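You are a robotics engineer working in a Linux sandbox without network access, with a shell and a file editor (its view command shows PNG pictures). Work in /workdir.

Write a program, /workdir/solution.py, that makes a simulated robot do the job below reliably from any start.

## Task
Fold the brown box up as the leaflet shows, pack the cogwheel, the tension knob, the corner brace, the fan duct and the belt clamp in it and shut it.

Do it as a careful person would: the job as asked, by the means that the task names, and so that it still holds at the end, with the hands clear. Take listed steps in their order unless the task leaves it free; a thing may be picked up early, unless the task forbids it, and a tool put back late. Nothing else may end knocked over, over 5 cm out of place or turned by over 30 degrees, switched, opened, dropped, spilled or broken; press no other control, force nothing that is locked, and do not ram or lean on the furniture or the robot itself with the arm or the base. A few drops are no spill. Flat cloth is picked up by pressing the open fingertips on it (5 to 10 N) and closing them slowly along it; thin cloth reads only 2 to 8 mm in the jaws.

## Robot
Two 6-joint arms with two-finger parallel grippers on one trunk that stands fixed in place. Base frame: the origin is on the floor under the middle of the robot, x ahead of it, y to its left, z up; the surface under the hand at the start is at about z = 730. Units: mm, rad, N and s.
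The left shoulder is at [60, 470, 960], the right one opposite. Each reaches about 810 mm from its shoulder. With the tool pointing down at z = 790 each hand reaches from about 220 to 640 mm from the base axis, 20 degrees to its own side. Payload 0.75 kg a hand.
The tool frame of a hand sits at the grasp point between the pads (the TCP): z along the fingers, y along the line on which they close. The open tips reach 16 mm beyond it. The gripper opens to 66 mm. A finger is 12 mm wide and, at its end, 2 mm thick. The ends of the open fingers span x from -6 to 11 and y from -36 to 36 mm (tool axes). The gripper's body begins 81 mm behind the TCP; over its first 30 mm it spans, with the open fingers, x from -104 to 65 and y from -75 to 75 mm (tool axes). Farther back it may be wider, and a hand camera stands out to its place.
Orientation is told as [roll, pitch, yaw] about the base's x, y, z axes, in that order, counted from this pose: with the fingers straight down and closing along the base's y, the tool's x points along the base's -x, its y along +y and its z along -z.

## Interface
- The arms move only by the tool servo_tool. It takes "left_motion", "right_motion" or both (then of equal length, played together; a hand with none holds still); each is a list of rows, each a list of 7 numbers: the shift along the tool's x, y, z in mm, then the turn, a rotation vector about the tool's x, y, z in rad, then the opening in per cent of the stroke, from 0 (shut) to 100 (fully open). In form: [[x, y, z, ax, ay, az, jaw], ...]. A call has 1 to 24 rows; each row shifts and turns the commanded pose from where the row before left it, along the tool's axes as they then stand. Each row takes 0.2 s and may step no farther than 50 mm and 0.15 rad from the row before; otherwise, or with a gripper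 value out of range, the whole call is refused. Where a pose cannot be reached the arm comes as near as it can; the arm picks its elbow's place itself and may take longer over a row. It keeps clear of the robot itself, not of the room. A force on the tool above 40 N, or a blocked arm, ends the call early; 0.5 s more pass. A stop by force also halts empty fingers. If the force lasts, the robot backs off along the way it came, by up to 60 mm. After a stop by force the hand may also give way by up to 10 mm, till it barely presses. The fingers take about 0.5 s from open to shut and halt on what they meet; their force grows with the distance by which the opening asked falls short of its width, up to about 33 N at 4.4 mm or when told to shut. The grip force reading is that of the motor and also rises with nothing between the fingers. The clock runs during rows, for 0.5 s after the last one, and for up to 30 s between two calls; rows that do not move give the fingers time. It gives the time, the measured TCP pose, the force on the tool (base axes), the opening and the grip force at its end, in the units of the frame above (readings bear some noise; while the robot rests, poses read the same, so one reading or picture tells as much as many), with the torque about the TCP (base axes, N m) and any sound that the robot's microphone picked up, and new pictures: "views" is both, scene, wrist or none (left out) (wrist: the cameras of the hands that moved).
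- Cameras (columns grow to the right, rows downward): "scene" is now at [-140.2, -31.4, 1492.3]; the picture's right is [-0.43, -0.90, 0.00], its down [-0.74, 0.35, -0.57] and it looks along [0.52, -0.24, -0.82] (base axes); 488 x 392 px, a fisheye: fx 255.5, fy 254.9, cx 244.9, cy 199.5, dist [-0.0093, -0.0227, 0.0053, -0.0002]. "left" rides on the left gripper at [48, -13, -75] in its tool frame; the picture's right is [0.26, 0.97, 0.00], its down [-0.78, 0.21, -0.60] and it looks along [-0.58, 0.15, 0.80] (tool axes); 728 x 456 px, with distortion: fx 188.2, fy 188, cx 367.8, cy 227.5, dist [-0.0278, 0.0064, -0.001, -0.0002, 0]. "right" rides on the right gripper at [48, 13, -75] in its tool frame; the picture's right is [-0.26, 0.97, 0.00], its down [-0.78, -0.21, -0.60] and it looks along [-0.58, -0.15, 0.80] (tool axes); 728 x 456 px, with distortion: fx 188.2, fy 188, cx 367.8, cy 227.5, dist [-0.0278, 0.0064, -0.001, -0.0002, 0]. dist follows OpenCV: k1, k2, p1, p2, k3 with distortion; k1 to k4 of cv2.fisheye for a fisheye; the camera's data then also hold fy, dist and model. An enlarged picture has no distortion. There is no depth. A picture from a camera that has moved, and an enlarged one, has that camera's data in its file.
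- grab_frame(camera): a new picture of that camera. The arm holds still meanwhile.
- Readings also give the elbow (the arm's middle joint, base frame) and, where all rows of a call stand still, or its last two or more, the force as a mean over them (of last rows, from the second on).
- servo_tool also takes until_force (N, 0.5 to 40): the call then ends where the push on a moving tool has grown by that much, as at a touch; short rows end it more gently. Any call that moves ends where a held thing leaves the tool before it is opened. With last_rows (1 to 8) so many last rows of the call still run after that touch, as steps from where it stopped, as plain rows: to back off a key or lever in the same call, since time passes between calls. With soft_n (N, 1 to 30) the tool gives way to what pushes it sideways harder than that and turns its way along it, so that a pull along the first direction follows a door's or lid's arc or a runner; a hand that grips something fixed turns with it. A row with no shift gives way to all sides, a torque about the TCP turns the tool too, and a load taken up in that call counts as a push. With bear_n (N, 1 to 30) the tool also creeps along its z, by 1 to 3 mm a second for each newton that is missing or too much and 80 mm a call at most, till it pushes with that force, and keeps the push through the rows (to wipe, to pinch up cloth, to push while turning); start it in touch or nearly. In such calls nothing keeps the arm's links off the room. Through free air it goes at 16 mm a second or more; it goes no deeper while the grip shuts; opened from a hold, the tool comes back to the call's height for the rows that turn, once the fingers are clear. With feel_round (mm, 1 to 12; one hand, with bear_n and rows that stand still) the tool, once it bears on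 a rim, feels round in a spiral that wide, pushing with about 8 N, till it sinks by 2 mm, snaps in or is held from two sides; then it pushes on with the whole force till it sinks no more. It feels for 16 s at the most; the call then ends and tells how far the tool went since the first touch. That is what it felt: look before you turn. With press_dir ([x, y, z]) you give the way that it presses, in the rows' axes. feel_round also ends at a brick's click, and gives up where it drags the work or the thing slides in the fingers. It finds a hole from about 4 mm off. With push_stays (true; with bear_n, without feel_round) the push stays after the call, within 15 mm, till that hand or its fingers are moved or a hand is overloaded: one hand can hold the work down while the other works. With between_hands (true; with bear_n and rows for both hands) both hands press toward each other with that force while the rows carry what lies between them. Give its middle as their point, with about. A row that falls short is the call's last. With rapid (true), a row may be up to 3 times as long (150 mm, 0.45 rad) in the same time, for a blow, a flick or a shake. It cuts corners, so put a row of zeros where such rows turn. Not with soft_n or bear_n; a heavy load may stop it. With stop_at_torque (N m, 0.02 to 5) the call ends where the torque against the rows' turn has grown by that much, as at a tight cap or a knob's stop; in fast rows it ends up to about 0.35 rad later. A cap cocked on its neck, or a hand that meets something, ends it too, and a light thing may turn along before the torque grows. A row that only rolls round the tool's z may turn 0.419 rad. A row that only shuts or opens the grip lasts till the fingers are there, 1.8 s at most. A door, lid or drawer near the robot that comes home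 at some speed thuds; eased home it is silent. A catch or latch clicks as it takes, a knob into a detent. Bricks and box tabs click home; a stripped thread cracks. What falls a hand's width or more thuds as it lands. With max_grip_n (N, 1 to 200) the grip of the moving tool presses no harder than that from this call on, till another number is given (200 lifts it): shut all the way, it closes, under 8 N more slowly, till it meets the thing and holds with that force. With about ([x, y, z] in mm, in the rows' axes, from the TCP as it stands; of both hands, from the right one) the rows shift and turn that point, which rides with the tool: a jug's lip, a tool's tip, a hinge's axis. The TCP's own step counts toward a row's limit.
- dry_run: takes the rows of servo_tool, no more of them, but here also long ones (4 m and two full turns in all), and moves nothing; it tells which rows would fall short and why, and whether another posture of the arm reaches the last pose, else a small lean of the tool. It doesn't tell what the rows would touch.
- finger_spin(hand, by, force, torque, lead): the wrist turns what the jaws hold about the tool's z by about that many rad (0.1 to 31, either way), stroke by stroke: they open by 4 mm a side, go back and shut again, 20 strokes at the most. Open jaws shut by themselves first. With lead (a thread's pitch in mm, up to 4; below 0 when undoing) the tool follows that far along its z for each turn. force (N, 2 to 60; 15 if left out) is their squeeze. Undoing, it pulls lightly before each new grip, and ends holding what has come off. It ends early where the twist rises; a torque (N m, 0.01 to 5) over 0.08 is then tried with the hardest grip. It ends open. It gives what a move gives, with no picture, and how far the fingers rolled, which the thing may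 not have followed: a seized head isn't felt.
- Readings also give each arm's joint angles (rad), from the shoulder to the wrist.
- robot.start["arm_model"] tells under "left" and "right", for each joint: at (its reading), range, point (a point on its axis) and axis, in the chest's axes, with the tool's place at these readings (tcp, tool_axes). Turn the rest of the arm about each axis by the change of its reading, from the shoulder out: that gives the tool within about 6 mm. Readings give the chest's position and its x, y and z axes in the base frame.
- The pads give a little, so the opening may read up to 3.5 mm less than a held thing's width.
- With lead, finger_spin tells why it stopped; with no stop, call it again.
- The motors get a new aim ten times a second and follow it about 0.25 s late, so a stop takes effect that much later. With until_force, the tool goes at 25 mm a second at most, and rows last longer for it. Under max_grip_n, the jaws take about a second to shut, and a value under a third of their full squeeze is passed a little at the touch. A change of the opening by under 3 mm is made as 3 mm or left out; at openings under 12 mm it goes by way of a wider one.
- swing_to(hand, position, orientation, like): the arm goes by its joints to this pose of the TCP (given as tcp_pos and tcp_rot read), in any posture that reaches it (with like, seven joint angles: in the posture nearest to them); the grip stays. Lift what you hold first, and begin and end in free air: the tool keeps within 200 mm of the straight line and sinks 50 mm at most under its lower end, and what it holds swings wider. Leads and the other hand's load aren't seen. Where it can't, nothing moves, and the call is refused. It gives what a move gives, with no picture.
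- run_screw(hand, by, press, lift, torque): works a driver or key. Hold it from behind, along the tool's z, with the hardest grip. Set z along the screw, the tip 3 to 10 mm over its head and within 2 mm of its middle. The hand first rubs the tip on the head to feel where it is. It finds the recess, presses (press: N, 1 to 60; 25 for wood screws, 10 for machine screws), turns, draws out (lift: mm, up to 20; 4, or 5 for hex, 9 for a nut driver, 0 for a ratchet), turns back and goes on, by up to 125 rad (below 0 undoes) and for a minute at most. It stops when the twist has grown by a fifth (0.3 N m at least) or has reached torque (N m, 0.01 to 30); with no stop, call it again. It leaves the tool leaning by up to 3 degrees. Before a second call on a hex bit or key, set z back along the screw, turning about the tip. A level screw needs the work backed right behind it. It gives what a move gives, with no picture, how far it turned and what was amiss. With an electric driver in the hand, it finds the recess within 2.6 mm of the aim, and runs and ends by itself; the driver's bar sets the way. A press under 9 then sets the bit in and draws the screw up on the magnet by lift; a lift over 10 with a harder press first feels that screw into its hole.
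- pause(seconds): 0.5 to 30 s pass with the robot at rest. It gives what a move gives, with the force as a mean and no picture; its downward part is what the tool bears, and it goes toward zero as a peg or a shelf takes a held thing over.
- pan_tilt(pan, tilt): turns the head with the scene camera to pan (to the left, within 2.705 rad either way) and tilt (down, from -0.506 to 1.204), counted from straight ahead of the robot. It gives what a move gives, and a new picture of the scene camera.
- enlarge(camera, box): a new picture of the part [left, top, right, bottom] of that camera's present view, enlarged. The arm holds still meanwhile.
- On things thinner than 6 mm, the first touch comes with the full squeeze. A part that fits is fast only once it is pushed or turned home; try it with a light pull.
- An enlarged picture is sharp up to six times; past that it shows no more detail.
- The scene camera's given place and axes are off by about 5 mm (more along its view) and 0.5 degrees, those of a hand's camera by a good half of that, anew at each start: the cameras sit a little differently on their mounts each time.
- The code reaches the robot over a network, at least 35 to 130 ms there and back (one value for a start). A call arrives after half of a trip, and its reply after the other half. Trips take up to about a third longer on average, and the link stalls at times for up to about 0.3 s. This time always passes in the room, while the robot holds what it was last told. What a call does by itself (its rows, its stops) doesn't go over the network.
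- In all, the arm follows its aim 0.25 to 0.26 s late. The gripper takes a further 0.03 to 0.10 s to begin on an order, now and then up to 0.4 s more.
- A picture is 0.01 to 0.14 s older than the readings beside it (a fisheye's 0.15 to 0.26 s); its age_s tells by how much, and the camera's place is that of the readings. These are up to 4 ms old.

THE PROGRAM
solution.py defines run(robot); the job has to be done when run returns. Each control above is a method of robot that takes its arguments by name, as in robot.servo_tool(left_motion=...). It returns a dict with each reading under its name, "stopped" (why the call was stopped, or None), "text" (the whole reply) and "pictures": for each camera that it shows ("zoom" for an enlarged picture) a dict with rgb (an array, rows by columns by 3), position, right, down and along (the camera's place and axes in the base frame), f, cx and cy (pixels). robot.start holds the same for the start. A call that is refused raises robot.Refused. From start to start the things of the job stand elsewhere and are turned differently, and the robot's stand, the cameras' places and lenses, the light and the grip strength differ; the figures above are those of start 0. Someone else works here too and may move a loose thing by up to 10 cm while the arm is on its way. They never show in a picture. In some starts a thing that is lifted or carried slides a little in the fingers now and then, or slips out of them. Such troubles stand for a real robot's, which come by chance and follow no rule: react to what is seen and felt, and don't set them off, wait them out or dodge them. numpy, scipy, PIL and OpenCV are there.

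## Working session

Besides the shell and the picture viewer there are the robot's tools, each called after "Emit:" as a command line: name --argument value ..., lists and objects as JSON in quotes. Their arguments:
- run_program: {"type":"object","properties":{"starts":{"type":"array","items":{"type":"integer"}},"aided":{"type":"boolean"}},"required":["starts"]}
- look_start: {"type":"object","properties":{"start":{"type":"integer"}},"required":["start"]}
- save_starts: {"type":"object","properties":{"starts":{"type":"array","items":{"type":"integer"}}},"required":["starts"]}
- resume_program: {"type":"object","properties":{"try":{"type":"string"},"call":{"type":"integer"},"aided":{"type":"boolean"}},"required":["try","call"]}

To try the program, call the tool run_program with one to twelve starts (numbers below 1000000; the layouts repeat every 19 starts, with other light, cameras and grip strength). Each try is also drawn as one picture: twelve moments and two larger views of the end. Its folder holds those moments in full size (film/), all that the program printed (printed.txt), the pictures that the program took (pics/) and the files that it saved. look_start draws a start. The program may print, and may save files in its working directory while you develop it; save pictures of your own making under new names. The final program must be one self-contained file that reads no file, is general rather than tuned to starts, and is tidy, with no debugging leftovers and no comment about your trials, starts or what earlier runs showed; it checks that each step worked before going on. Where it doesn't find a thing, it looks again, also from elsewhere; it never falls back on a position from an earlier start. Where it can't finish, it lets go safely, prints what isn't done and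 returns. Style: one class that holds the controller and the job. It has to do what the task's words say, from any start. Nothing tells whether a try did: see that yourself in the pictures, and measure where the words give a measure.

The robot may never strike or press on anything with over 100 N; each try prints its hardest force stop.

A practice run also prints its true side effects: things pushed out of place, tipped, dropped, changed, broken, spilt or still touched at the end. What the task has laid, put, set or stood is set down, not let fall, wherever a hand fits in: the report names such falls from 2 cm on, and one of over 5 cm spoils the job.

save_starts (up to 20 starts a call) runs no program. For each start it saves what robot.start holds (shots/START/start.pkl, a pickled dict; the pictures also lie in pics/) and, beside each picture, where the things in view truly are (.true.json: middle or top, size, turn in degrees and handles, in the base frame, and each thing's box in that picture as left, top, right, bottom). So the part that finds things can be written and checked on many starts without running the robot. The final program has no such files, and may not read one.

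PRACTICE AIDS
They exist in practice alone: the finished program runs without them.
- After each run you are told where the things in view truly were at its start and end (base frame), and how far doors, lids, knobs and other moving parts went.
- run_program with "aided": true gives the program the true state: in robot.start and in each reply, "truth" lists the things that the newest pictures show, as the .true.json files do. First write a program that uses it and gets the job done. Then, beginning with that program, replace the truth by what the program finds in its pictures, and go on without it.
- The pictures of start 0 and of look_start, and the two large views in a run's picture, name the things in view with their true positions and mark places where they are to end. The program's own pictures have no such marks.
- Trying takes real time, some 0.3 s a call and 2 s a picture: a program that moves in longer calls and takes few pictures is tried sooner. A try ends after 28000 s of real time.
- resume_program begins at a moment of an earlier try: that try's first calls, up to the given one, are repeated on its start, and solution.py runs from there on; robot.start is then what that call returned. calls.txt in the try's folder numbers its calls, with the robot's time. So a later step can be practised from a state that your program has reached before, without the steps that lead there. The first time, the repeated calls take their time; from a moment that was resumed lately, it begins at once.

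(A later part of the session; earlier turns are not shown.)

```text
truly, at the start (base frame, mm): brown box middle [341.0, -87.0, 731.0], turned 148.0 degrees; cogwheel middle [551.0, 142.0, 738.0], turned -98.0 degrees; brown box inside top [340.0, -88.0, 733.0], turned 148.0 degrees; tension knob middle [290.0, 128.0, 738.0], turned -72.0 degrees; corner brace middle [438.0, 136.0, 739.0], turned -58.0 degrees; fan duct middle [395.0, 281.0, 738.0], turned 65.0 degrees; belt clamp middle [470.0, 208.0, 738.0], turned -79.0 degrees; brown box front wall middle [395.0, 2.0, 731.0], turned to -0.0 degrees (shut 90.0, open 0.0); brown box wall top middle [409.0, 24.0, 731.0], turned to -0.0 degrees (shut 90.0, open 0.0); brown box right side middle [248.0, -30.0, 731.0], turned to -0.0 degrees (shut 90.0, open 0.0); brown box right front ear middle [304.0, 61.0, 731.0], turned to -0.0 degrees (shut 90.0, open 0.0); brown box inner wall middle [422.0, 46.0, 731.0], turned to -0.0 degrees (shut 90.0, open 0.0); brown box left side middle [433.0, -144.0, 731.0], turned to 0.0 degrees (shut 90.0, open 0.0); brown box left front ear middle [489.0, -53.0, 731.0], turned to -0.0 degrees (shut 90.0, open 0.0); brown box back wall middle [286.0, -176.0, 731.0], turned to -0.0 degrees (shut 90.0, open 0.0); brown box right back ear middle [193.0, -118.0, 731.0], turned to 0.0 degrees (shut 90.0, open 0.0)
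truly, at the end (base frame, mm): brown box middle [330.0, -5.0, 731.0], turned 179.0 degrees; brown box inside top [330.0, -7.0, 733.0], turned 179.0 degrees; hand knob middle [265.0, 410.0, 739.0], turned -90.0 degrees; bed plate middle [315.0, 495.0, 734.0], turned -94.0 degrees; stepper driver middle [335.0, -535.0, 742.0], turned -81.0 degrees; stepper driver middle [275.0, -535.0, 742.0], turned -82.0 degrees; stepper driver middle [335.0, -590.0, 742.0], turned -94.0 degrees; bed arm middle [482.0, 474.0, 744.0], turned -88.0 degrees; stepper driver middle [275.0, -590.0, 742.0], turned -86.0 degrees; control board middle [445.0, -595.0, 742.0], turned -90.0 degrees; stepper driver middle [335.0, -645.0, 742.0], turned -94.0 degrees; stepper driver middle [275.0, -645.0, 742.0], turned -86.0 degrees; top bridge middle [270.0, 660.0, 738.0], turned -88.0 degrees; lift base middle [410.0, 660.0, 755.0], turned -90.0 degrees; brown box wall top middle [331.0, 73.0, 776.0], turned to 92.8 degrees (shut 90.0, open 0.0); brown box back wall middle [329.0, -88.0, 754.0], turned to 87.5 degrees (shut 90.0, open 0.0)
truly, parts that move: brown box front wall turns from 90 (shut) to 0 (open) degrees: -0 at the start, -0.1 to 91.5 on the way, 89.4 at the end; brown box wall top turns from 90 (shut) to 0 (open) degrees: -0 at the start, -0 to 97 on the way, 92.8 at the end; brown box right side turns from 90 (shut) to 0 (open) degrees: -0 at the start, -0 to 148.1 on the way, 89.6 at the end; brown box right front ear turns from 90 (shut) to 0 (open) degrees: -0 at the start, -27.8 to 153.6 on the way, 89.6 at the end; brown box inner wall turns from 90 (shut) to 0 (open) degrees: -0 at the start, -0.1 to 109.5 on the way, 86.3 at the end; brown box left side turns from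 90 (shut) to 0 (open) degrees: 0 at the start, 0 to 136.1 on the way, 89.6 at the end; brown box left front ear turns from 90 (shut) to 0 (open) degrees: -0 at the start, -2.3 to 153.9 on the way, 89.6 at the end; brown box back wall turns from 90 (shut) to 0 (open) degrees: -0 at the start, -1 to 90.6 on the way, 87.5 at the end

start 113: the program ran to its end; ended at 1985 s after 798 calls; force stops 2, the hardest at 48 N; side effects: none; picture: runs/097_start113/film.png
truly, at the start (base frame, mm): brown box middle [404.0, -144.0, 731.0], turned 170.0 degrees; cogwheel middle [613.0, 172.0, 738.0], turned -156.0 degrees; brown box inside top [404.0, -146.0, 733.0], turned 170.0 degrees; tension knob middle [462.0, 131.0, 738.0], turned 95.0 degrees; corner brace middle [564.0, 105.0, 739.0], turned -170.0 degrees; fan duct middle [473.0, 245.0, 738.0], turned 7.0 degrees; belt clamp middle [398.0, 122.0, 738.0], turned 79.0 degrees; brown box right side middle [297.0, -125.0, 731.0], turned to -0.0 degrees (shut 90.0, open 0.0); brown box right front ear middle [316.0, -20.0, 731.0], turned to -0.0 degrees (shut 90.0, open 0.0); brown box front wall middle [423.0, -42.0, 731.0], turned to -0.0 degrees (shut 90.0, open 0.0); brown box right back ear middle [278.0, -227.0, 731.0], turned to 0.0 degrees (shut 90.0, open 0.0); brown box back wall middle [386.0, -247.0, 731.0], turned to -0.0 degrees (shut 90.0, open 0.0); brown box wall top middle [427.0, -16.0, 731.0], turned to -0.0 degrees (shut 90.0, open 0.0); brown box inner wall middle [432.0, 9.0, 731.0], turned to -0.0 degrees (shut 90.0, open 0.0); brown box left side middle [512.0, -164.0, 731.0], turned to 0.0 degrees (shut 90.0, open 0.0); brown box left front ear middle [531.0, -59.0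, 731.0], turned to -0.0 degrees (shut 90.0, open 0.0)
truly, at the end (base frame, mm): brown box middle [337.0, -7.0, 731.0], turned 180.0 degrees; brown box inside top [337.0, -8.0, 733.0], turned 180.0 degrees; hand knob middle [315.0, 360.0, 739.0], turned -90.0 degrees; bed plate middle [365.0, 445.0, 734.0], turned -94.0 degrees; stepper driver middle [325.0, -585.0, 742.0], turned -82.0 degrees; stepper driver middle [385.0, -585.0, 742.0], turned -81.0 degrees; top bridge middle [320.0, 610.0, 738.0], turned -88.0 degrees; bed arm middle [532.0, 424.0, 744.0], turned -88.0 degrees; stepper driver middle [325.0, -640.0, 742.0], turned -86.0 degrees; stepper driver middle [385.0, -640.0, 742.0], turned -94.0 degrees; lift base middle [460.0, 610.0, 755.0], turned -90.0 degrees; stepper driver middle [325.0, -695.0, 742.0], turned -86.0 degrees; stepper driver middle [385.0, -695.0, 742.0], turned -94.0 degrees; brown box back wall middle [337.0, -89.0, 754.0], turned to 87.3 degrees (shut 90.0, open 0.0); control board middle [495.0, -645.0, 742.0], turned -90.0 degrees; brown box wall top middle [337.0, 72.0, 776.0], turned to 92.5 degrees (shut 90.0, open 0.0)
truly, parts that move: brown box right side turns from 90 (shut) to 0 (open) degrees: -0 at the start, -0 to 143.1 on the way, 89.5 at the end; brown box right front ear turns from 90 (shut) to 0 (open) degrees: -0 at the start, -14.7 to 148.9 on the way, 89.6 at the end; brown box front wall turns from 90 (shut) to 0 (open) degrees: -0 at the start, -0.1 to 91.5 on the way, 89.4 at the end; brown box right back ear turns from 90 (shut) to 0 (open) degrees: 0 at the start, -15 to 151.8 on the way, 89.4 at the end; brown box back wall turns from 90 (shut) to 0 (open) degrees: -0 at the start, -0.6 to 90.6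 on the way, 87.3 at the end; brown box wall top turns from 90 (shut) to 0 (open) degrees: -0 at the start, -0 to 97.9 on the way, 92.5 at the end; brown box inner wall turns from 90 (shut) to 0 (open) degrees: -0 at the start, -0 to 108.4 on the way, 86.6 at the end; brown box left side turns from 90 (shut) to 0 (open) degrees: 0 at the start, 0 to 142.9 on the way, 89.7 at the end

start 114: the program ran to its end; ended at 1991 s after 792 calls; force stops 1, the hardest at 40 N; side effects: none; picture: runs/097_start114/film.png
truly, at the start (base frame, mm): brown box middle [358.0, -155.0, 731.0], turned 151.0 degrees; cogwheel middle [254.0, 258.0, 738.0], turned 2.0 degrees; brown box inside top [357.0, -156.0, 733.0], turned 151.0 degrees; tension knob middle [465.0, 136.0, 738.0], turned -57.0 degrees; corner brace middle [232.0, 28.0, 739.0], turned 146.0 degrees; fan duct middle [393.0, 99.0, 738.0], turned 47.0 degrees; belt clamp middle [322.0, 87.0, 738.0], turned 38.0 degrees; brown box right side middle [263.0, -101.0, 731.0], turned to -0.0 degrees (shut 90.0, open 0.0); brown box front wall middle [409.0, -64.0, 731.0], turned to -0.0 degrees (shut 90.0, open 0.0); brown box back wall middle [307.0, -246.0, 731.0], turned to -0.0 degrees (shut 90.0, open 0.0); brown box right front ear middle [316.0, -8.0, 731.0], turned to -0.0 degrees (shut 90.0, open 0.0); brown box wall top middle [422.0, -41.0, 731.0], turned to -0.0 degrees (shut 90.0, open 0.0); brown box right back ear middle [212.0, -191.0, 731.0], turned to 0.0 degrees (shut 90.0, open 0.0); brown box left side middle [453.0, -208.0, 731.0], turned to 0.0 degrees (shut 90.0, open 0.0); brown box inner wall middle [434.0, -19.0, 731.0], turned to -0.0 degrees (shut 90.0, open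 0.0); brown box left front ear middle [505.0, -115.0, 731.0], turned to -0.0 degrees (shut 90.0, open 0.0)
truly, at the end (base frame, mm): brown box middle [332.0, -7.0, 731.0], turned 180.0 degrees; brown box inside top [332.0, -9.0, 733.0], turned 180.0 degrees; bed plate middle [265.0, 395.0, 734.0], turned -94.0 degrees; bed arm middle [432.0, 374.0, 744.0], turned -88.0 degrees; lift base middle [360.0, 560.0, 755.0], turned -90.0 degrees; top bridge middle [220.0, 560.0, 738.0], turned -88.0 degrees; stepper driver middle [285.0, -635.0, 742.0], turned -81.0 degrees; lift leaflet middle [639.0, 490.0, 863.0], turned -90.0 degrees; stepper driver middle [225.0, -635.0, 742.0], turned -82.0 degrees; stepper driver middle [285.0, -690.0, 742.0], turned -94.0 degrees; brown box back wall middle [332.0, -89.0, 754.0], turned to 88.1 degrees (shut 90.0, open 0.0); brown box wall top middle [332.0, 72.0, 776.0], turned to 93.7 degrees (shut 90.0, open 0.0); lift motor middle [355.0, 705.0, 760.0], turned -85.0 degrees; brown box left back ear middle [393.0, -85.0, 754.0], turned to 89.4 degrees (shut 90.0, open 0.0); control board middle [395.0, -695.0, 742.0], turned -90.0 degrees; stepper driver middle [225.0, -690.0, 742.0], turned -86.0 degrees
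truly, parts that move: brown box right side turns from 90 (shut) to 0 (open) degrees: -0 at the start, -0 to 142.6 on the way, 89.6 at the end; brown box front wall turns from 90 (shut) to 0 (open) degrees: -0 at the start, -0 to 91.7 on the way, 89.4 at the end; brown box back wall turns from 90 (shut) to 0 (open) degrees: -0 at the start, -0.5 to 90.6 on the way, 88.1 at the end; brown box right front ear turns from 90 (shut) to 0 (open) degrees: -0 at the start, -13.6 to 143.1 on the way, 89.6 at the end; brown box wall top turns from 90 (shut) to 0 (open) degrees: -0 at the start, -0 to 96.5 on the way, 93.7 at the end; brown box right back ear turns from 90 (shut) to 0 (open) degrees: 0 at the start, -13.9 to 148.2 on the way, 89.4 at the end; brown box left side turns from 90 (shut) to 0 (open) degrees: 0 at the start, 0 to 140.6 on the way, 89.7 at the end; brown box inner wall turns from 90 (shut) to 0 (open) degrees: -0 at the start, -0.2 to 107.9 on the way, 85.4 at the end

start 115: the program ran to its end; ended at 1863 s after 793 calls; force stops 2, the hardest at 46 N; side effects: none; picture: runs/097_start115/film.png
truly, at the start (base frame, mm): brown box middle [323.0, -155.0, 731.0], turned -174.0 degrees; cogwheel middle [411.0, 16.0, 738.0], turned 160.0 degrees; brown box inside top [324.0, -157.0, 733.0], turned -174.0 degrees; tension knob middle [499.0, 68.0, 738.0], turned 29.0 degrees; corner brace middle [321.0, 162.0, 739.0], turned -71.0 degrees; fan duct middle [498.0, -4.0, 738.0], turned -153.0 degrees; belt clamp middle [409.0, 111.0, 738.0], turned 2.0 degrees; brown box back wall middle [335.0, -259.0, 731.0], turned to -0.0 degrees (shut 90.0, open 0.0); brown box left back ear middle [443.0, -246.0, 731.0], turned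 to 0.0 degrees (shut 90.0, open 0.0); brown box left side middle [432.0, -143.0, 731.0], turned to 0.0 degrees (shut 90.0, open 0.0); brown box inner wall middle [306.0, -1.0, 731.0], turned to -0.0 degrees (shut 90.0, open 0.0); top bearing middle [325.0, 260.0, 735.0], turned -90.0 degrees; brown box wall top middle [309.0, -26.0, 731.0], turned to -0.0 degrees (shut 90.0, open 0.0); hand knob middle [265.0, 260.0, 739.0], turned -90.0 degrees; bed spacer middle [390.0, 275.0, 738.0], turned -90.0 degrees; brown box lid middle [346.0, -357.0, 731.0], turned to -0.0 degrees (shut 90.0, open 0.0)
truly, at the end (base frame, mm): brown box middle [336.0, -11.0, 731.0], turned -180.0 degrees; brown box inside top [336.0, -13.0, 733.0], turned -180.0 degrees; bed plate middle [315.0, 345.0, 734.0], turned -94.0 degrees; top bridge middle [270.0, 510.0, 738.0], turned -88.0 degrees; lift base middle [410.0, 510.0, 755.0], turned -90.0 degrees; hand knob middle [265.0, 260.0, 739.0], turned -90.0 degrees; bed arm middle [482.0, 324.0, 744.0], turned -88.0 degrees; lift motor middle [405.0, 655.0, 760.0], turned -85.0 degrees; stepper driver middle [335.0, -685.0, 742.0], turned -81.0 degrees; stepper driver middle [275.0, -685.0, 742.0], turned -82.0 degrees; brown box back wall middle [336.0, -94.0, 754.0], turned to 87.3 degrees (shut 90.0, open 0.0); lift leaflet middle [689.0, 440.0, 863.0], turned -90.0 degrees; brown box wall top middle [335.0, 68.0, 776.0], turned to 93.9 degrees (shut 90.0, open 0.0); brown box right back ear middle [275.0, -90.0, 754.0], turned to 89.4 degrees (shut 90.0, open 0.0); brown box left back ear middle [397.0, -89.0, 754.0], turned to 89.4 degrees (shut 90.0, open 0.0); brown box front wall middle [335.0, 71.0, 754.0], turned to 89.4 degrees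 (shut 90.0, open 0.0)
truly, parts that move: brown box back wall turns from 90 (shut) to 0 (open) degrees: -0 at the start, -0.8 to 90.6 on the way, 87.3 at the end; brown box left back ear turns from 90 (shut) to 0 (open) degrees: 0 at the start, -6.8 to 154.5 on the way, 89.4 at the end; brown box left side turns from 90 (shut) to 0 (open) degrees: 0 at the start, 0 to 139.2 on the way, 90 at the end; brown box inner wall turns from 90 (shut) to 0 (open) degrees: -0 at the start, -0 to 108 on the way, 85.1 at the end; brown box wall top turns from 90 (shut) to 0 (open) degrees: -0 at the start, -0 to 97.9 on the way, 93.9 at the end; brown box lid turns from 90 (shut) to 0 (open) degrees: -0 at the start, -0.7 to 94.1 on the way, 94.1 at the end; brown box lid flap turns from 90 (shut) to 0 (open) degrees: 0 at the start, 0 to 123.6 on the way, 85.4 at the end; brown box right lid wing turns from 90 (shut) to 0 (open) degrees: 0 at the start, 0 to 153.1 on the way, 90.5 at the end

start 116: the program ran to its end; ended at 1987 s after 821 calls; force stops 3, the hardest at 55 N; side effects: none; picture: runs/097_start116/film.png
truly, at the start (base frame, mm): brown box middle [350.0, -135.0, 731.0], turned -155.0 degrees; cogwheel middle [547.0, 27.0, 738.0], turned 64.0 degrees; brown box inside top [351.0, -136.0, 733.0], turned -155.0 degrees; tension knob middle [432.0, 163.0, 738.0], turned -47.0 degrees; corner brace middle [400.0, 86.0, 739.0], turned 57.0 degrees; fan duct middle [528.0, -46.0, 738.0], turned -59.0 degrees; belt clamp middle [266.0, 102.0, 738.0], turned 69.0 degrees; brown box inner wall middle [284.0, 6.0, 731.0], turned to -0.0 degrees (shut 90.0, open 0.0); brown box right side middle [251.0, -181.0, 731.0], turned to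 0.0 degrees (shut 90.0, open 0.0); brown box front wall middle [306.0, -41.0, 731.0], turned to -0.0 degrees (shut 90.0, open 0.0); brown box wall top middle [295.0, -17.0, 731.0], turned to -0.0 degrees (shut 90.0, open 0.0); brown box back wall middle [394.0, -229.0, 731.0], turned to -0.0 degrees (shut 90.0, open 0.0); brown box right front ear middle [206.0, -85.0, 731.0], turned to -0.0 degrees (shut 90.0, open 0.0); brown box left side middle [449.0, -89.0, 731.0], turned to 0.0 degrees (shut 90.0, open 0.0); brown box right back ear middle [295.0, -275.0, 731.0], turned to 0.0 degrees (shut 90.0, open 0.0); brown box left front ear middle [403.0, 8.0, 731.0], turned to -0.0 degrees (shut 90.0, open 0.0)
truly, at the end (base frame, mm): brown box middle [328.0, -6.0, 731.0], turned 179.0 degrees; brown box inside top [328.0, -7.0, 733.0], turned 179.0 degrees; fan duct middle [276.0, -36.0, 741.0], turned 0.0 degrees; bed plate middle [315.0, 345.0, 734.0], turned -94.0 degrees; top bridge middle [270.0, 510.0, 738.0], turned -88.0 degrees; lift base middle [410.0, 510.0, 755.0], turned -90.0 degrees; hand knob middle [265.0, 260.0, 739.0], turned -90.0 degrees; bed arm middle [482.0, 324.0, 744.0], turned -88.0 degrees; lift motor middle [405.0, 655.0, 760.0], turned -85.0 degrees; stepper driver middle [335.0, -685.0, 742.0], turned -81.0 degrees; stepper driver middle [275.0, -685.0, 742.0], turned -82.0 degrees; brown box wall top middle [328.0, 73.0, 776.0], turned to 93.7 degrees (shut 90.0, open 0.0); brown box back wall middle [327.0, -88.0, 754.0], turned to 87.8 degrees (shut 90.0, open 0.0); lift leaflet middle [689.0, 440.0, 863.0], turned -90.0 degrees; brown box front wall middle [328.0, 76.0, 754.0], turned to 89.4 degrees (shut 90.0, open 0.0);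 brown box right back ear middle [266.0, -83.0, 754.0], turned to 89.4 degrees (shut 90.0, open 0.0)
truly, parts that move: brown box inner wall turns from 90 (shut) to 0 (open) degrees: -0 at the start, -0 to 108.7 on the way, 85.4 at the end; brown box right side turns from 90 (shut) to 0 (open) degrees: 0 at the start, 0 to 142.5 on the way, 89.7 at the end; brown box front wall turns from 90 (shut) to 0 (open) degrees: -0 at the start, -0.1 to 91.7 on the way, 89.4 at the end; brown box wall top turns from 90 (shut) to 0 (open) degrees: -0 at the start, -0 to 98.1 on the way, 93.7 at the end; brown box back wall turns from 90 (shut) to 0 (open) degrees: -0 at the start, -1.1 to 90.6 on the way, 87.8 at the end; brown box right front ear turns from 90 (shut) to 0 (open) degrees: -0 at the start, -13.2 to 151.8 on the way, 89.6 at the end; brown box left side turns from 90 (shut) to 0 (open) degrees: 0 at the start, 0 to 138.1 on the way, 89.7 at the end; brown box right back ear turns from 90 (shut) to 0 (open) degrees: 0 at the start, -13.5 to 145.3 on the way, 89.4 at the end

start 117: the program ran to its end; ended at 2087 s after 868 calls; force stops 3, the hardest at 42 N; side effects: none; picture: runs/097_start117/film.png
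truly, at the start (base frame, mm): brown box middle [299.0, -277.0, 731.0], turned 172.0 degrees; cogwheel middle [518.0, 119.0, 738.0], turned -20.0 degrees; brown box inside top [299.0, -279.0, 733.0], turned 172.0 degrees; tension knob middle [384.0, -2.0, 738.0], turned -79.0 degrees; corner brace middle [455.0, -47.0, 739.0], turned -99.0 degrees; fan duct middle [273.0, 85.0, 738.0], turned 72.0 degrees; belt clamp middle [398.0, 106.0, 738.0], turned -98.0 degrees; brown box inner wall middle [320.0, -123.0, 731.0], turned to -0.0 degrees (shut 90.0, open 0.0); brown box wall top middle [316.0, -148.0, 731.0], turned to -0.0 degrees (shut 90.0, open 0.0); brown box front wall middle [313.0, -174.0, 731.0], turned to -0.0 degrees (shut 90.0, open 0.0); bed spacer middle [340.0, 275.0, 738.0], turned -90.0 degrees; top bearing middle [275.0, 260.0, 735.0], turned -90.0 degrees; brown box left front ear middle [421.0, -186.0, 731.0], turned to -0.0 degrees (shut 90.0, open 0.0); brown box left side middle [407.0, -292.0, 731.0], turned to 0.0 degrees (shut 90.0, open 0.0); brown box right front ear middle [205.0, -157.0, 731.0], turned to -0.0 degrees (shut 90.0, open 0.0); hand knob middle [215.0, 260.0, 739.0], turned -90.0 degrees
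truly, at the end (base frame, mm): brown box middle [338.0, -13.0, 731.0], turned 179.0 degrees; brown box inside top [338.0, -14.0, 733.0], turned 179.0 degrees; bed plate middle [265.0, 345.0, 734.0], turned -94.0 degrees; lift base middle [360.0, 510.0, 755.0], turned -90.0 degrees; bed arm middle [432.0, 324.0, 744.0], turned -88.0 degrees; top bridge middle [220.0, 510.0, 738.0], turned -88.0 degrees; lift leaflet middle [639.0, 440.0, 863.0], turned -90.0 degrees; lift motor middle [355.0, 655.0, 760.0], turned -85.0 degrees; stepper driver middle [285.0, -685.0, 742.0], turned -81.0 degrees; brown box back wall middle [336.0, -95.0, 754.0], turned to 87.4 degrees (shut 90.0, open 0.0); brown box left back ear middle [397.0, -92.0, 754.0], turned to 89.4 degrees (shut 90.0, open 0.0); brown box wall top middle [339.0, 66.0, 776.0], turned to 93.8 degrees (shut 90.0, open 0.0); stepper driver middle [225.0, -685.0, 742.0], turned -82.0 degrees; brown box right back ear middle [275.0, -90.0, 754.0], turned to 89.4 degrees (shut 90.0, open 0.0); brown box front wall middle [339.0, 69.0, 754.0], turned to 89.4 degrees (shut 90.0, open 0.0); box leaflet middle [682.0, -240.0, 863.0], turned -99.0 degrees
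truly, parts that move: brown box inner wall turns from 90 (shut) to 0 (open) degrees: -0 at the start, -0 to 110.2 on the way, 85.3 at the end; brown box wall top turns from 90 (shut) to 0 (open) degrees: -0 at the start, -0 to 98 on the way, 93.8 at the end; brown box front wall turns from 90 (shut) to 0 (open) degrees: -0 at the start, -0.1 to 91.6 on the way, 89.4 at the end; brown box left front ear turns from 90 (shut) to 0 (open) degrees: -0 at the start, -33.5 to 147.5 on the way, 89.6 at the end; brown box left side turns from 90 (shut) to 0 (open) degrees: 0 at the start, 0 to 149.6 on the way, 89.7 at the end; brown box right front ear turns from 90 (shut) to 0 (open) degrees: -0 at the start, -8.2 to 149.6 on the way, 89.6 at the end; brown box back wall turns from 90 (shut) to 0 (open) degrees: -0 at the start, -0.5 to 90.6 on the way, 87.4 at the end; brown box left back ear turns from 90 (shut) to 0 (open) degrees: 0 at the start, -34.1 to 154.1 on the way, 89.4 at the end
```

```bash
cd /workdir; ./lg 097_start106 6 | cut -c1-2500; tail -n 12 runs/097_start106/log.txt | cut -c1-300; ./lg 097_start111 9 10;  ./lg 097_start111 12 | head -90 | cut -c1-220
```

```text
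##### 097_start106 
== 6 the front wall (call 253) > 256 carry fan duct left tilt 0 w 40 from (368,89,46.0) to [400. 200. 751.]
fan duct:  (368,88,46.0) (array([366.7,  89. ]), 46.0, 0) > 270 shift (333,-131,0.3) [0,0,2] > 281 lever inner (333,-140,0.4) [3,0,6]true[0,0,13] > 300 lift_front > 317 carry tension knob left tilt 0 w 33 from (302,162,-54.0) to [320. 260. 751.]
tension knob:  (302,161,52.0) (array([300.7, 161. ]), -149.0, 0) STOP carry raise Stopped(f"the {name} is not in the fingers") the tension knob is not in the fingers > 328 shift (334,-15,-0.1) [55,0,4]true[50,1,15] > 340 bend_top (332,-13,-0.1) [52,85,44]true[53,58,17] > 370 roll_front !! 396 (left hand):  40 N ?? locate 411 q 0.13 moved 66 (272,14,8.2) ?? locate 411 q 0.40 moved 169 (235,126,2.4) ?? locate 413 q 0.11 moved 47 (319,32,-8.1) ?? locate 413 q 0.08 moved 202 (498,103,-35.1) ?? locate 415 q 0.08 moved 67 (294,42,-9.4) ?? locate 415 q 0.12 moved 108 (313,94,-18.5) ?? locate 417 q 0.11 moved 62 (282,24,-4.7) ?? locate 417 q 0.39 moved 181 (232,139,1.5) ?? locate 419 q 0.17 moved 44 (295,10,-0.1) ?? locate 419 q 0.05 moved 203 (501,101,-39.4) ?? locate 421 q 0.11 moved 57 (295,31,-12.8) ?? locate 421 q 0.12 moved 114 (314,100,-17.6) FAILED Unfinished('the box is not to be seen') ['fold_front:self.bring_to(spot, "inner")', 'bring_to:view = self.glance(name)', 'glance:raise Unfinished("the box is not to be seen")']
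   ?? locate 411 q 0.40 moved 169 (235,126,2.4)
   ?? locate 413 q 0.11 moved 47 (319,32,-8.1)
   ?? locate 413 q 0.08 moved 202 (498,103,-35.1)
   ?? locate 415 q 0.08 moved 67 (294,42,-9.4)
   ?? locate 415 q 0.12 moved 108 (313,94,-18.5)
   ?? locate 417 q 0.11 moved 62 (282,24,-4.7)
   ?? locate 417 q 0.39 moved 181 (232,139,1.5)
   ?? locate 419 q 0.17 moved 44 (295,10,-0.1)
   ?? locate 419 q 0.05 moved 203 (501,101,-39.4)
   ?? locate 421 q 0.11 moved 57 (295,31,-12.8)
   ?? locate 421 q 0.12 moved 114 (314,100,-17.6)
FAILED Unfinished('the box is not to be seen') ['fold_front:self.bring_to(spot, "inner")', 'bring_to:view = self.glance(name)', 'glance:raise Unfinished("the box is not to be seen")']
##### 097_start111 
== 9 the tuck flap (call 584) (387,-163,-0.1) [2] > 588 lever flap (389,-157,-0.4) [21] > 605 lever flap > 621 shift (385,-158,-0.4) [37] > 630 stand_up flap (380,-151,0.4) [64]
== 10 the back wall (call 642) > 645 shift (325,-108,-0.6) [0,0] > 654 raise_back (324,-104,1.1) [29,0]
##### 097_start111 
== 12 shutting the lid (call 764) (334,-10,0.1) [29,0,62] > 770 close_lid
775r -290,49 w50 F-1,6 (333,-10,0.0) 30,-1,65,89,90
778r -88,60 w50 F-10,5 (333,-9,0.0) 90,4,65,89,90
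780r -35,83|-89,45 w66 F-7,6  91,52,65,89,90
781l 121,104 w50 F-8,-6  91,53,65,89,90
782r -35,72|-88,34 w66 F-7,6 (334,-7,0.0) 91,63,65,89,90
slope 24.5
783l 91,113 w50 F7,3  90,63,65,89,90
784l 77,92 w50 F10,5  90,65,77,89,90
785l 72,92 w50 F10,5 (334,-11,0.0) 89,69,87,89,90
786l 72,89 w50 F6,6 (334,-12,0.0) 87,72,79,89,90
787l 72,88 w50 F-1,5  86,73,79,89,90
788r -30,69|-84,32 w66 F-9,2  86,74,78,89,90
789l 69,90 w50 F17,6 (333,-12,0.0) 85,75,90,89,90
790l 67,91 w50 F12,8 (334,-12,0.0) 83,77,82,89,90
791l 67,89 w50 F12,9  82,79,81,89,90 !! 792 (left hand):  46 N
792l 75,71 w51 F2,4 (333,-17,1.0) 87,82,70,89,90
792r -26,61|-84,36 w63 F-2,2  87,82,70,89,90
793r -23,54|-83,31 w64 F-8,9  89,86,45,89,90
794l 122,119 w50 F-8,-6  89,86,45,89,88
795r -24,53|-82,32 w62 F-8,11  90,87,36,89,88
slope 4.6
801r -42,114|-100,94 w61 F9,-5  89,90,-5,89,88
802l 107,104 w50 F-9,-7 (333,-16,1.0) 69,60,17,89,88 ?? locate 806 q 0.75 moved 6 (336,-16,1.3) (335,-13,0.6) [60,45,19]true[52,55,17] > 810 close_lid
815r -188,13 w50 F-4,5 (333,-14,1.0) 52,55,17,89,88
816r -85,61 w50 F-7,5  73,58,17,89,88
818r -29,93|-81,55 w65 F-7,13 (333,-13,1.0) 81,63,17,89,88
819l 121,103 w50 F-8,-6  81,63,17,94,89
820r -23,87|-74,50 w63 F-4,17  87,91,17,93,89
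slope 32.7
821l 67,155 w50 F2,-6 (333,-14,1.0) 87,91,17,93,88
822l 72,115 w50 F-0,4  87,91,17,93,88
823l 62,113 w50 F8,4  87,91,17,93,88
824l 63,110 w50 F2,4  87,91,17,93,88
825l 63,109 w50 F-1,5 (333,-13,1.0) 87,91,17,93,88
826r -22,88|-72,51 w63 F-3,18  89,89,17,93,88
827l 53,113 w50 F9,2  89,89,17,93,88
828l 55,111 w50 F-1,4  89,89,17,93,88
829l 57,109 w50 F-2,5  89,89,17,93,88
830l 71,52 w50 F6,12 (333,-14,1.0) 88,92,2,93,88
830r -15,77|-72,50 w63 F-3,16  88,92,2,93,88
831r -15,75|-72,50 w62 F1,16  88,92,2,93,88
832l 126,92 w50 F-7,-7  87,91,8,93,88
833r -19,71|-74,50 w58 F-0,19  87,91,10,93,88
slope 19.5
834r -44,119|-101,99 w60 F8,-5 (331,-19,2.0) 68,60,14,93,88 (333,-17,1.8) [59,48,14]true[53,56,14] > 841 close_lid
846r -188,13 w50 F-3,6 (331,-18,2.0) 54,56,14,93,88
847r -84,62 w50 F-6,4 (332,-18,3.0) 75,59,14,93,88
849r -29,92|-80,54 w64 F-8,15 (332,-17,3.0) 82,63,14,92,88
850l 122,104 w50 F-8,-5 (332,-16,3.0) 81,64,14,92,92
851r -24,87|-73,50 w62 F-5,21 (333,-16,3.0) 88,91,14,92,90
slope 32.3
852l 65,157 w50 F5,-1  88,91,14,92,90
853l 72,114 w50 F-0,4  88,91,14,92,90
854l 61,113 w50 F9,4  88,91,14,92,90
855l 62,109 w50 F-2,4  88,91,14,92,90
856l 64,108 w50 F-3,4  88,91,14,92,90
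857r -23,88|-74,50 w63 F-6,17 (333,-15,3.0) 88,91,14,92,90
858l 53,112 w50 F8,2  88,90,14,92,90
859l 54,110 w50 F-0,4  88,90,14,92,90
860l 56,109 w50 F-3,4  88,90,14,92,90
861l 70,52 w50 F4,10 (333,-16,3.0) 88,92,-1,92,90
861r -17,77|-73,50 w63 F-2,18  88,92,-1,92,90
862r -16,75|-73,50 w62 F1,17  88,92,-1,92,90
863l 126,93 w50 F-8,-6  87,91,8,92,89
864r -20,71|-75,50 w59 F-2,20  86,91,10,92,89
slope 19.6
865r -46,119|-103,98 w61 F9,-5 (334,-20,3.0) 68,60,14,92,89 (336,-17,3.1) [49,60,13]true[53,57,14] err(2,4,0.1) > 872 close_lid
877r -185,13 w50 F-4,7  54,57,14,92,89
878r -82,61 w50 F-7,4 (334,-19,3.0) 76,59,14,92,89
880r -27,93|-78,55 w64 F-8,15 (333,-19,3.0) 82,65,14,91,89
881l 124,105 w50 F-8,-7 (334,-19,3.0) 84,67,14,91,89
882r -21,88|-71,50 w63 F-6,21  89,89,14,91,89
slope 32.6
883l 65,159 w50 F9,-0  90,89,14,91,89
884l 73,116 w50 F-1,5  90,89,14,91,89
885l 62,115 w50 F8,3  90,89,14,91,89
886l 64,110 w50 F-0,4  90,88,14,91,89
887l 66,108 w50 F-2,4  90,88,14,91,89
888r -18,88|-69,50 w63 F-6,21  91,88,14,91,89
889l 56,112 w50 F7,1 (335,-19,3.0) 91,88,14,91,89
890l 56,111 w50 F1,4  91,88,14,91,89
891l 58,109 w50 F-3,4 (335,-18,3.0) 91,88,14,91,89
892l 71,53 w51 F2,12  87,92,2,91,89
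892r -15,78|-72,50 w64 F-6,20  87,92,2,91,89
893r -14,75|-72,50 w63 F-1,20 (335,-19,3.0) 88,92,2,91,89
894l 127,93 w50 F-8,-7  88,92,5,91,89
895r -16,72|-71,50 w59 F-5,20  87,91,8,91,89
slope 19.4
```

```bash
cd /workdir; for s in 104 105 108 110 112 113 114 115 116 117; do ./lg 097_start$s 12 12 | sed -E 's/ w50//; s/ w6[0-9]//; s/,(8|9)[0-9],(8|9)[0-9]( |$)/ /; s/ F-?[0-9]+,-?[0-9]+//' | awk 'NR==2{print} /slope/{p=1} p{printf "%s; ",$0} END{print ""}' | sed -E 's/\([0-9]+,-?[0-9]+,-?[0-9.]+\) //g; s/  +/ /g; s/[0-9]{3,4}([lr]) /\1 /g' | cut -c1-700; done
```

```text
== 12 shutting the lid (call 780) [22,10,70]true[29,0,72] > 786 close_lid
slope 23.6; l 93,107 91,64,72 ; l 76,90 91,65,78 ; l 66,89 87,69,99 ; l 66,86 86,71,98 ; l 68,84 86,71,92 ; r -34,70|-87,33 86,72,91 ; l 62,87 85,73,112 ; l 61,86 85,73,115 ; l 62,84 85,73,115 ; l 69,47 86,83,108 ; r -29,59|-86,35 86,83,108 ; r -29,59|-87,36 86,83,108 ; l 111,91 87,85,91 ; r -37,52|-96,31 87,88,90 ; slope 3.6; r -56,117|-114,97 88,94,86 ; l 91,103 88,94,86 [89,90,109]true[88,94,86]; 
== 12 shutting the lid (call 894) [30,5,69]true[35,0,73] > 900 close_lid
slope 25.3; l 92,114 91,62,73 ; l 76,95 91,62,78 ; l 67,94 91,63,102 ; l 67,90 91,63,106 ; l 68,89 91,63,104 ; r -32,73|-85,35 91,64,104 ; l 62,91 91,63,127 ; l 61,90 91,63,127 ; l 60,88 90,63,124 ; l 69,46 89,78,112 ; r -28,61|-86,36 89,78,112 ; r -30,59|-89,36 87,83,113 ; l 113,92 86,83,91 ; r -40,56|-97,36 87,85,91 ; slope 7.9; r -60,121|-117,101 88,94,85 ; l 88,102 88,95,85 [88,92,71]true[88,95,85]; 
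== 12 shutting the lid (call 1008) [28,5,70]true[33,-1,73] > 1014 close_lid
slope 22.0; l 96,105 91,65,73 ; l 79,84 90,66,83 ; l 68,85 85,74,96 ; l 71,81 85,74,94 ; l 71,80 85,74,92 ; r -33,68|-86,31 85,75,90 ; l 65,83 85,74,118 ; l 62,80 85,74,126 ; l 64,80 86,74,121 ; l 74,47 87,86,111 ; r -27,56|-87,31 87,86,111 ; r -28,55|-86,32 87,86,111 ; l 125,88 88,90,89 ; r -31,46|-89,27 88,94,85 ; slope -2.6; r -48,119|-106,98 88,95,85 ; l 102,101 88,95,85 [89,91,83]true[88,95,85] err(3,-0,-0.3); 
== 12 shutting the lid (call 1028) [34,1,65] > 1034 close_lid
slope 22.2; l 94,107 91,64,66 ; l 78,88 91,65,76 ; l 70,88 87,71,87 ; l 71,83 85,75,79 ; l 73,81 85,76,76 ; r -30,67|-84,30 85,76,75 ; l 67,84 85,75,99 ; l 67,84 85,75,103 ; l 67,80 85,75,105 ; l 72,48 86,84,107 ; r -26,58|-83,33 86,84,107 ; r -26,57|-84,34 87,85,108 ; l 123,93 88,89,89 ; r -28,50|-86,29 87,91,88 ; slope 1.5; r -47,119|-105,98 88,94,86 ; l 101,105 88,94,86 [88,90,92]true[88,94,86]; 
== 12 shutting the lid (call 866) [31,0,67] > 872 close_lid
slope 22.7; l 94,106 91,62,66 ; l 78,87 90,63,86 ; l 68,87 91,63,108 ; l 68,84 91,63,109 ; l 69,81 91,63,109 ; r -36,70|-89,33 91,64,109 ; l 61,86 91,63,126 ; l 60,85 91,63,130 ; l 63,81 91,63,121 ; l 69,47 87,82,114 ; r -33,57|-90,33 87,82,114 ; r -33,55|-91,33 87,84,116 ; l 120,90 87,86,90 ; r -37,52|-96,32 87,88,90 ; slope 3.7; r -55,121|-113,100 88,95,85 ; l 92,102 88,95,85 [89,91,74]true[88,95,85]; 
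== 12 shutting the lid (call 753) [31,0,70] > 759 close_lid
slope 21.6; l 96,104 91,65,72 ; l 79,85 91,66,84 ; l 71,83 90,66,107 ; l 69,82 90,66,111 ; l 70,79 91,66,109 ; r -33,68|-87,31 91,66,109 ; l 63,83 91,66,129 ; l 63,81 91,66,129 ; l 64,79 91,66,125 ; l 68,45 89,79,121 ; r -31,58|-88,33 89,79,121 ; r -33,55|-92,32 87,85,121 ; l 116,92 87,87,90 ; r -36,50|-95,29 87,90,89 ; slope 1.6; r -54,119|-113,98 88,94,85 ; l 93,105 88,94,85 [88,91,86]; 
== 12 shutting the lid (call 747) [30,0,71] > 753 close_lid
slope 23.0; l 92,107 91,64,72 ; l 77,88 w49 91,64,83 ; l 68,88 87,72,96 ; l 68,85 86,72,96 ; l 69,82 86,72,93 ; r -32,71|-85,33 86,72,97 ; l 60,85 86,71,124 ; l 59,83 86,71,123 ; l 61,82 86,70,119 ; l 69,46 87,82,111 ; r -29,59|-86,34 87,82,111 ; r -29,57|-87,34 87,84,115 ; l 117,93 87,86,90 ; r -33,51|-92,30 87,90,89 ; slope 2.2; r -53,121|-111,100 89,93,86 ; l 94,104 89,93,86 [86,93,74]true[89,93,86]; 
== 12 shutting the lid (call 748) [34,0,69] > 754 close_lid
slope 25.4; l 92,114 91,62,70 ; l 76,95 91,63,80 ; l 66,94 86,70,97 ; l 66,92 85,72,95 ; l 67,89 85,72,94 ; r -32,71|-86,34 85,72,93 ; l 64,91 86,71,119 ; l 62,89 86,71,122 ; l 61,87 86,70,124 ; l 67,47 86,80,115 ; r -30,62|-87,37 86,80,115 ; r -28,57|-87,34 87,85,114 ; l 118,95 87,86,90 ; r -31,53|-90,32 87,88,90 ; slope 4.3; r -51,120|-109,99 88,94,86 ; l 98,105 88,94,85 [88,92,87]; 
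== 12 shutting the lid (call 776) [37,0,76]true[38,-1,71] > 782 close_lid
slope 24.8; l 92,114 91,63,71 ; l 76,95 91,64,75 ; l 67,95 88,68,94 ; l 66,90 85,72,93 ; l 68,88 85,72,90 ; r -36,71|-90,34 84,73,90 ; l 61,89 85,72,115 ; l 60,90 85,72,119 ; l 61,88 85,72,119 ; l 67,46 86,81,112 ; r -32,61|-89,36 86,81,112 ; r -32,59|-91,35 87,84,116 ; l 115,92 87,85,90 ; r -37,54|-96,33 87,87,90 ; slope 5.3; r -57,122|-115,101 89,94,86 ; l 93,104 89,94,86 [90,90,93]true[89,94,86]; 
== 12 shutting the lid (call 823) [32,1,66] > 829 close_lid
slope 22.7; l 94,106 91,66,67 ; l 78,86 91,67,80 ; l 72,86 87,73,87 ; l 71,84 86,75,87 ; l 72,83 86,75,87 ; r -31,69|-85,32 85,75,93 ; l 66,84 85,75,112 ; l 63,82 86,75,129 ; l 62,79 86,74,130 ; l 66,46 86,82,121 ; r -29,61|-86,36 86,82,121 ; r -28,58|-86,35 87,86,122 ; l 116,92 87,88,90 ; r -31,51|-90,31 88,92,88 ; slope 3.1; r -50,122|-108,101 88,95,85 ; l 97,102 88,95,85 [88,92,89]true[88,95,85]; 
```

```bash
cd /workdir; sed -n 388,412p runs/097_start106/calls.txt | cut -c1-200; ls runs/097_start106 | tr '\n' ' ' | cut -c1-1500; ls runs/097_start106/film
```

```text
388 967.9 s servo_tool
389 968.9 s servo_tool
390 970.4 s servo_tool
391 971.4 s servo_tool
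392 973.0 s servo_tool
393 974.0 s servo_tool
394 975.0 s servo_tool
395 976.0 s servo_tool
396 977.6 s servo_tool
397 980.4 s servo_tool
398 982.6 s servo_tool
399 984.0 s servo_tool
400 986.6 s servo_tool
401 988.8 s servo_tool
402 991.0 s servo_tool
403 993.2 s servo_tool
404 995.2 s servo_tool
405 997.2 s servo_tool
406 999.6 s servo_tool
407 1000.4 s swing_to
408 1004.2 s servo_tool
409 1005.0 s swing_to
410 1008.3 s servo_tool
411 1008.4 s enlarge
412 1017.5 s servo_tool
calls.txt film film.png log.txt p0023_S_base.pkl p0023_S_base.png p0024_V.pkl p0024_V.png p0025_S_side+.pkl p0025_S_side+.png p0027_W_side+.pkl p0027_W_side+.png p0042_S_side+.pkl p0042_S_side+.png p0044_W_side+.pkl p0044_W_side+.png p0059_S_side+.pkl p0059_S_side+.png p0061_W_side+.pkl p0061_W_side+.png p0076_S_side+.pkl p0076_S_side+.png p0078_W_side+.pkl p0078_W_side+.png p0090_S_side+.pkl p0090_S_side+.png p0092_W_side+.pkl p0092_W_side+.png p0094_S_side-.pkl p0094_S_side-.png p0095_V.pkl p0095_V.png p0097_P_tension knob.pkl p0097_P_tension knob.png p0107_V.pkl p0107_V.png p0108_S_side-.pkl p0108_S_side-.png p0109_V.pkl p0109_V.png p0116_S_side-.pkl p0116_S_side-.png p0118_W_side-.pkl p0118_W_side-.png p0133_S_side-.pkl p0133_S_side-.png p0135_W_side-.pkl p0135_W_side-.png p0150_S_side-.pkl p0150_S_side-.png p0152_W_side-.pkl p0152_W_side-.png p0165_S_side-.pkl p0165_S_side-.png p0167_W_side-.pkl p0167_W_side-.png p0169_S_front ear+.pkl p0169_S_front ear+.png p0170_V.pkl p0170_V.png p0177_S_front ear+.pkl p0177_S_front ear+.png p0179_W_front ear+.pkl p0179_W_front ear+.png p0190_S_front ear+.pkl p0190_S_front ear+.png p0192_W_front ear+.pkl p0192_W_front ear+.png p0194_S_front ear-.pkl p0194_S_front ear-.png p0196_W_front ear-.pkl p0196_W_front ear-.png p0208_S_front ear-.pkl p0208_S_front ear-.png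 p0209_V.pkl p0209_V.png p0216_S_front ear-.pkl p0216_S_front ear-.png p0218_W_front ear-.pkl p0218_W_front ear-.png p0220_S_back ear+.pkl p0220_S_back ear+.png p0222_W_back ear
00_0s.png
01_36s.png
02_74s.png
03_112s.png
04_168s.png
05_258s.png
06_321s.png
07_454s.png
08_641s.png
09_794s.png
10_930s.png
11_1053s.png
```

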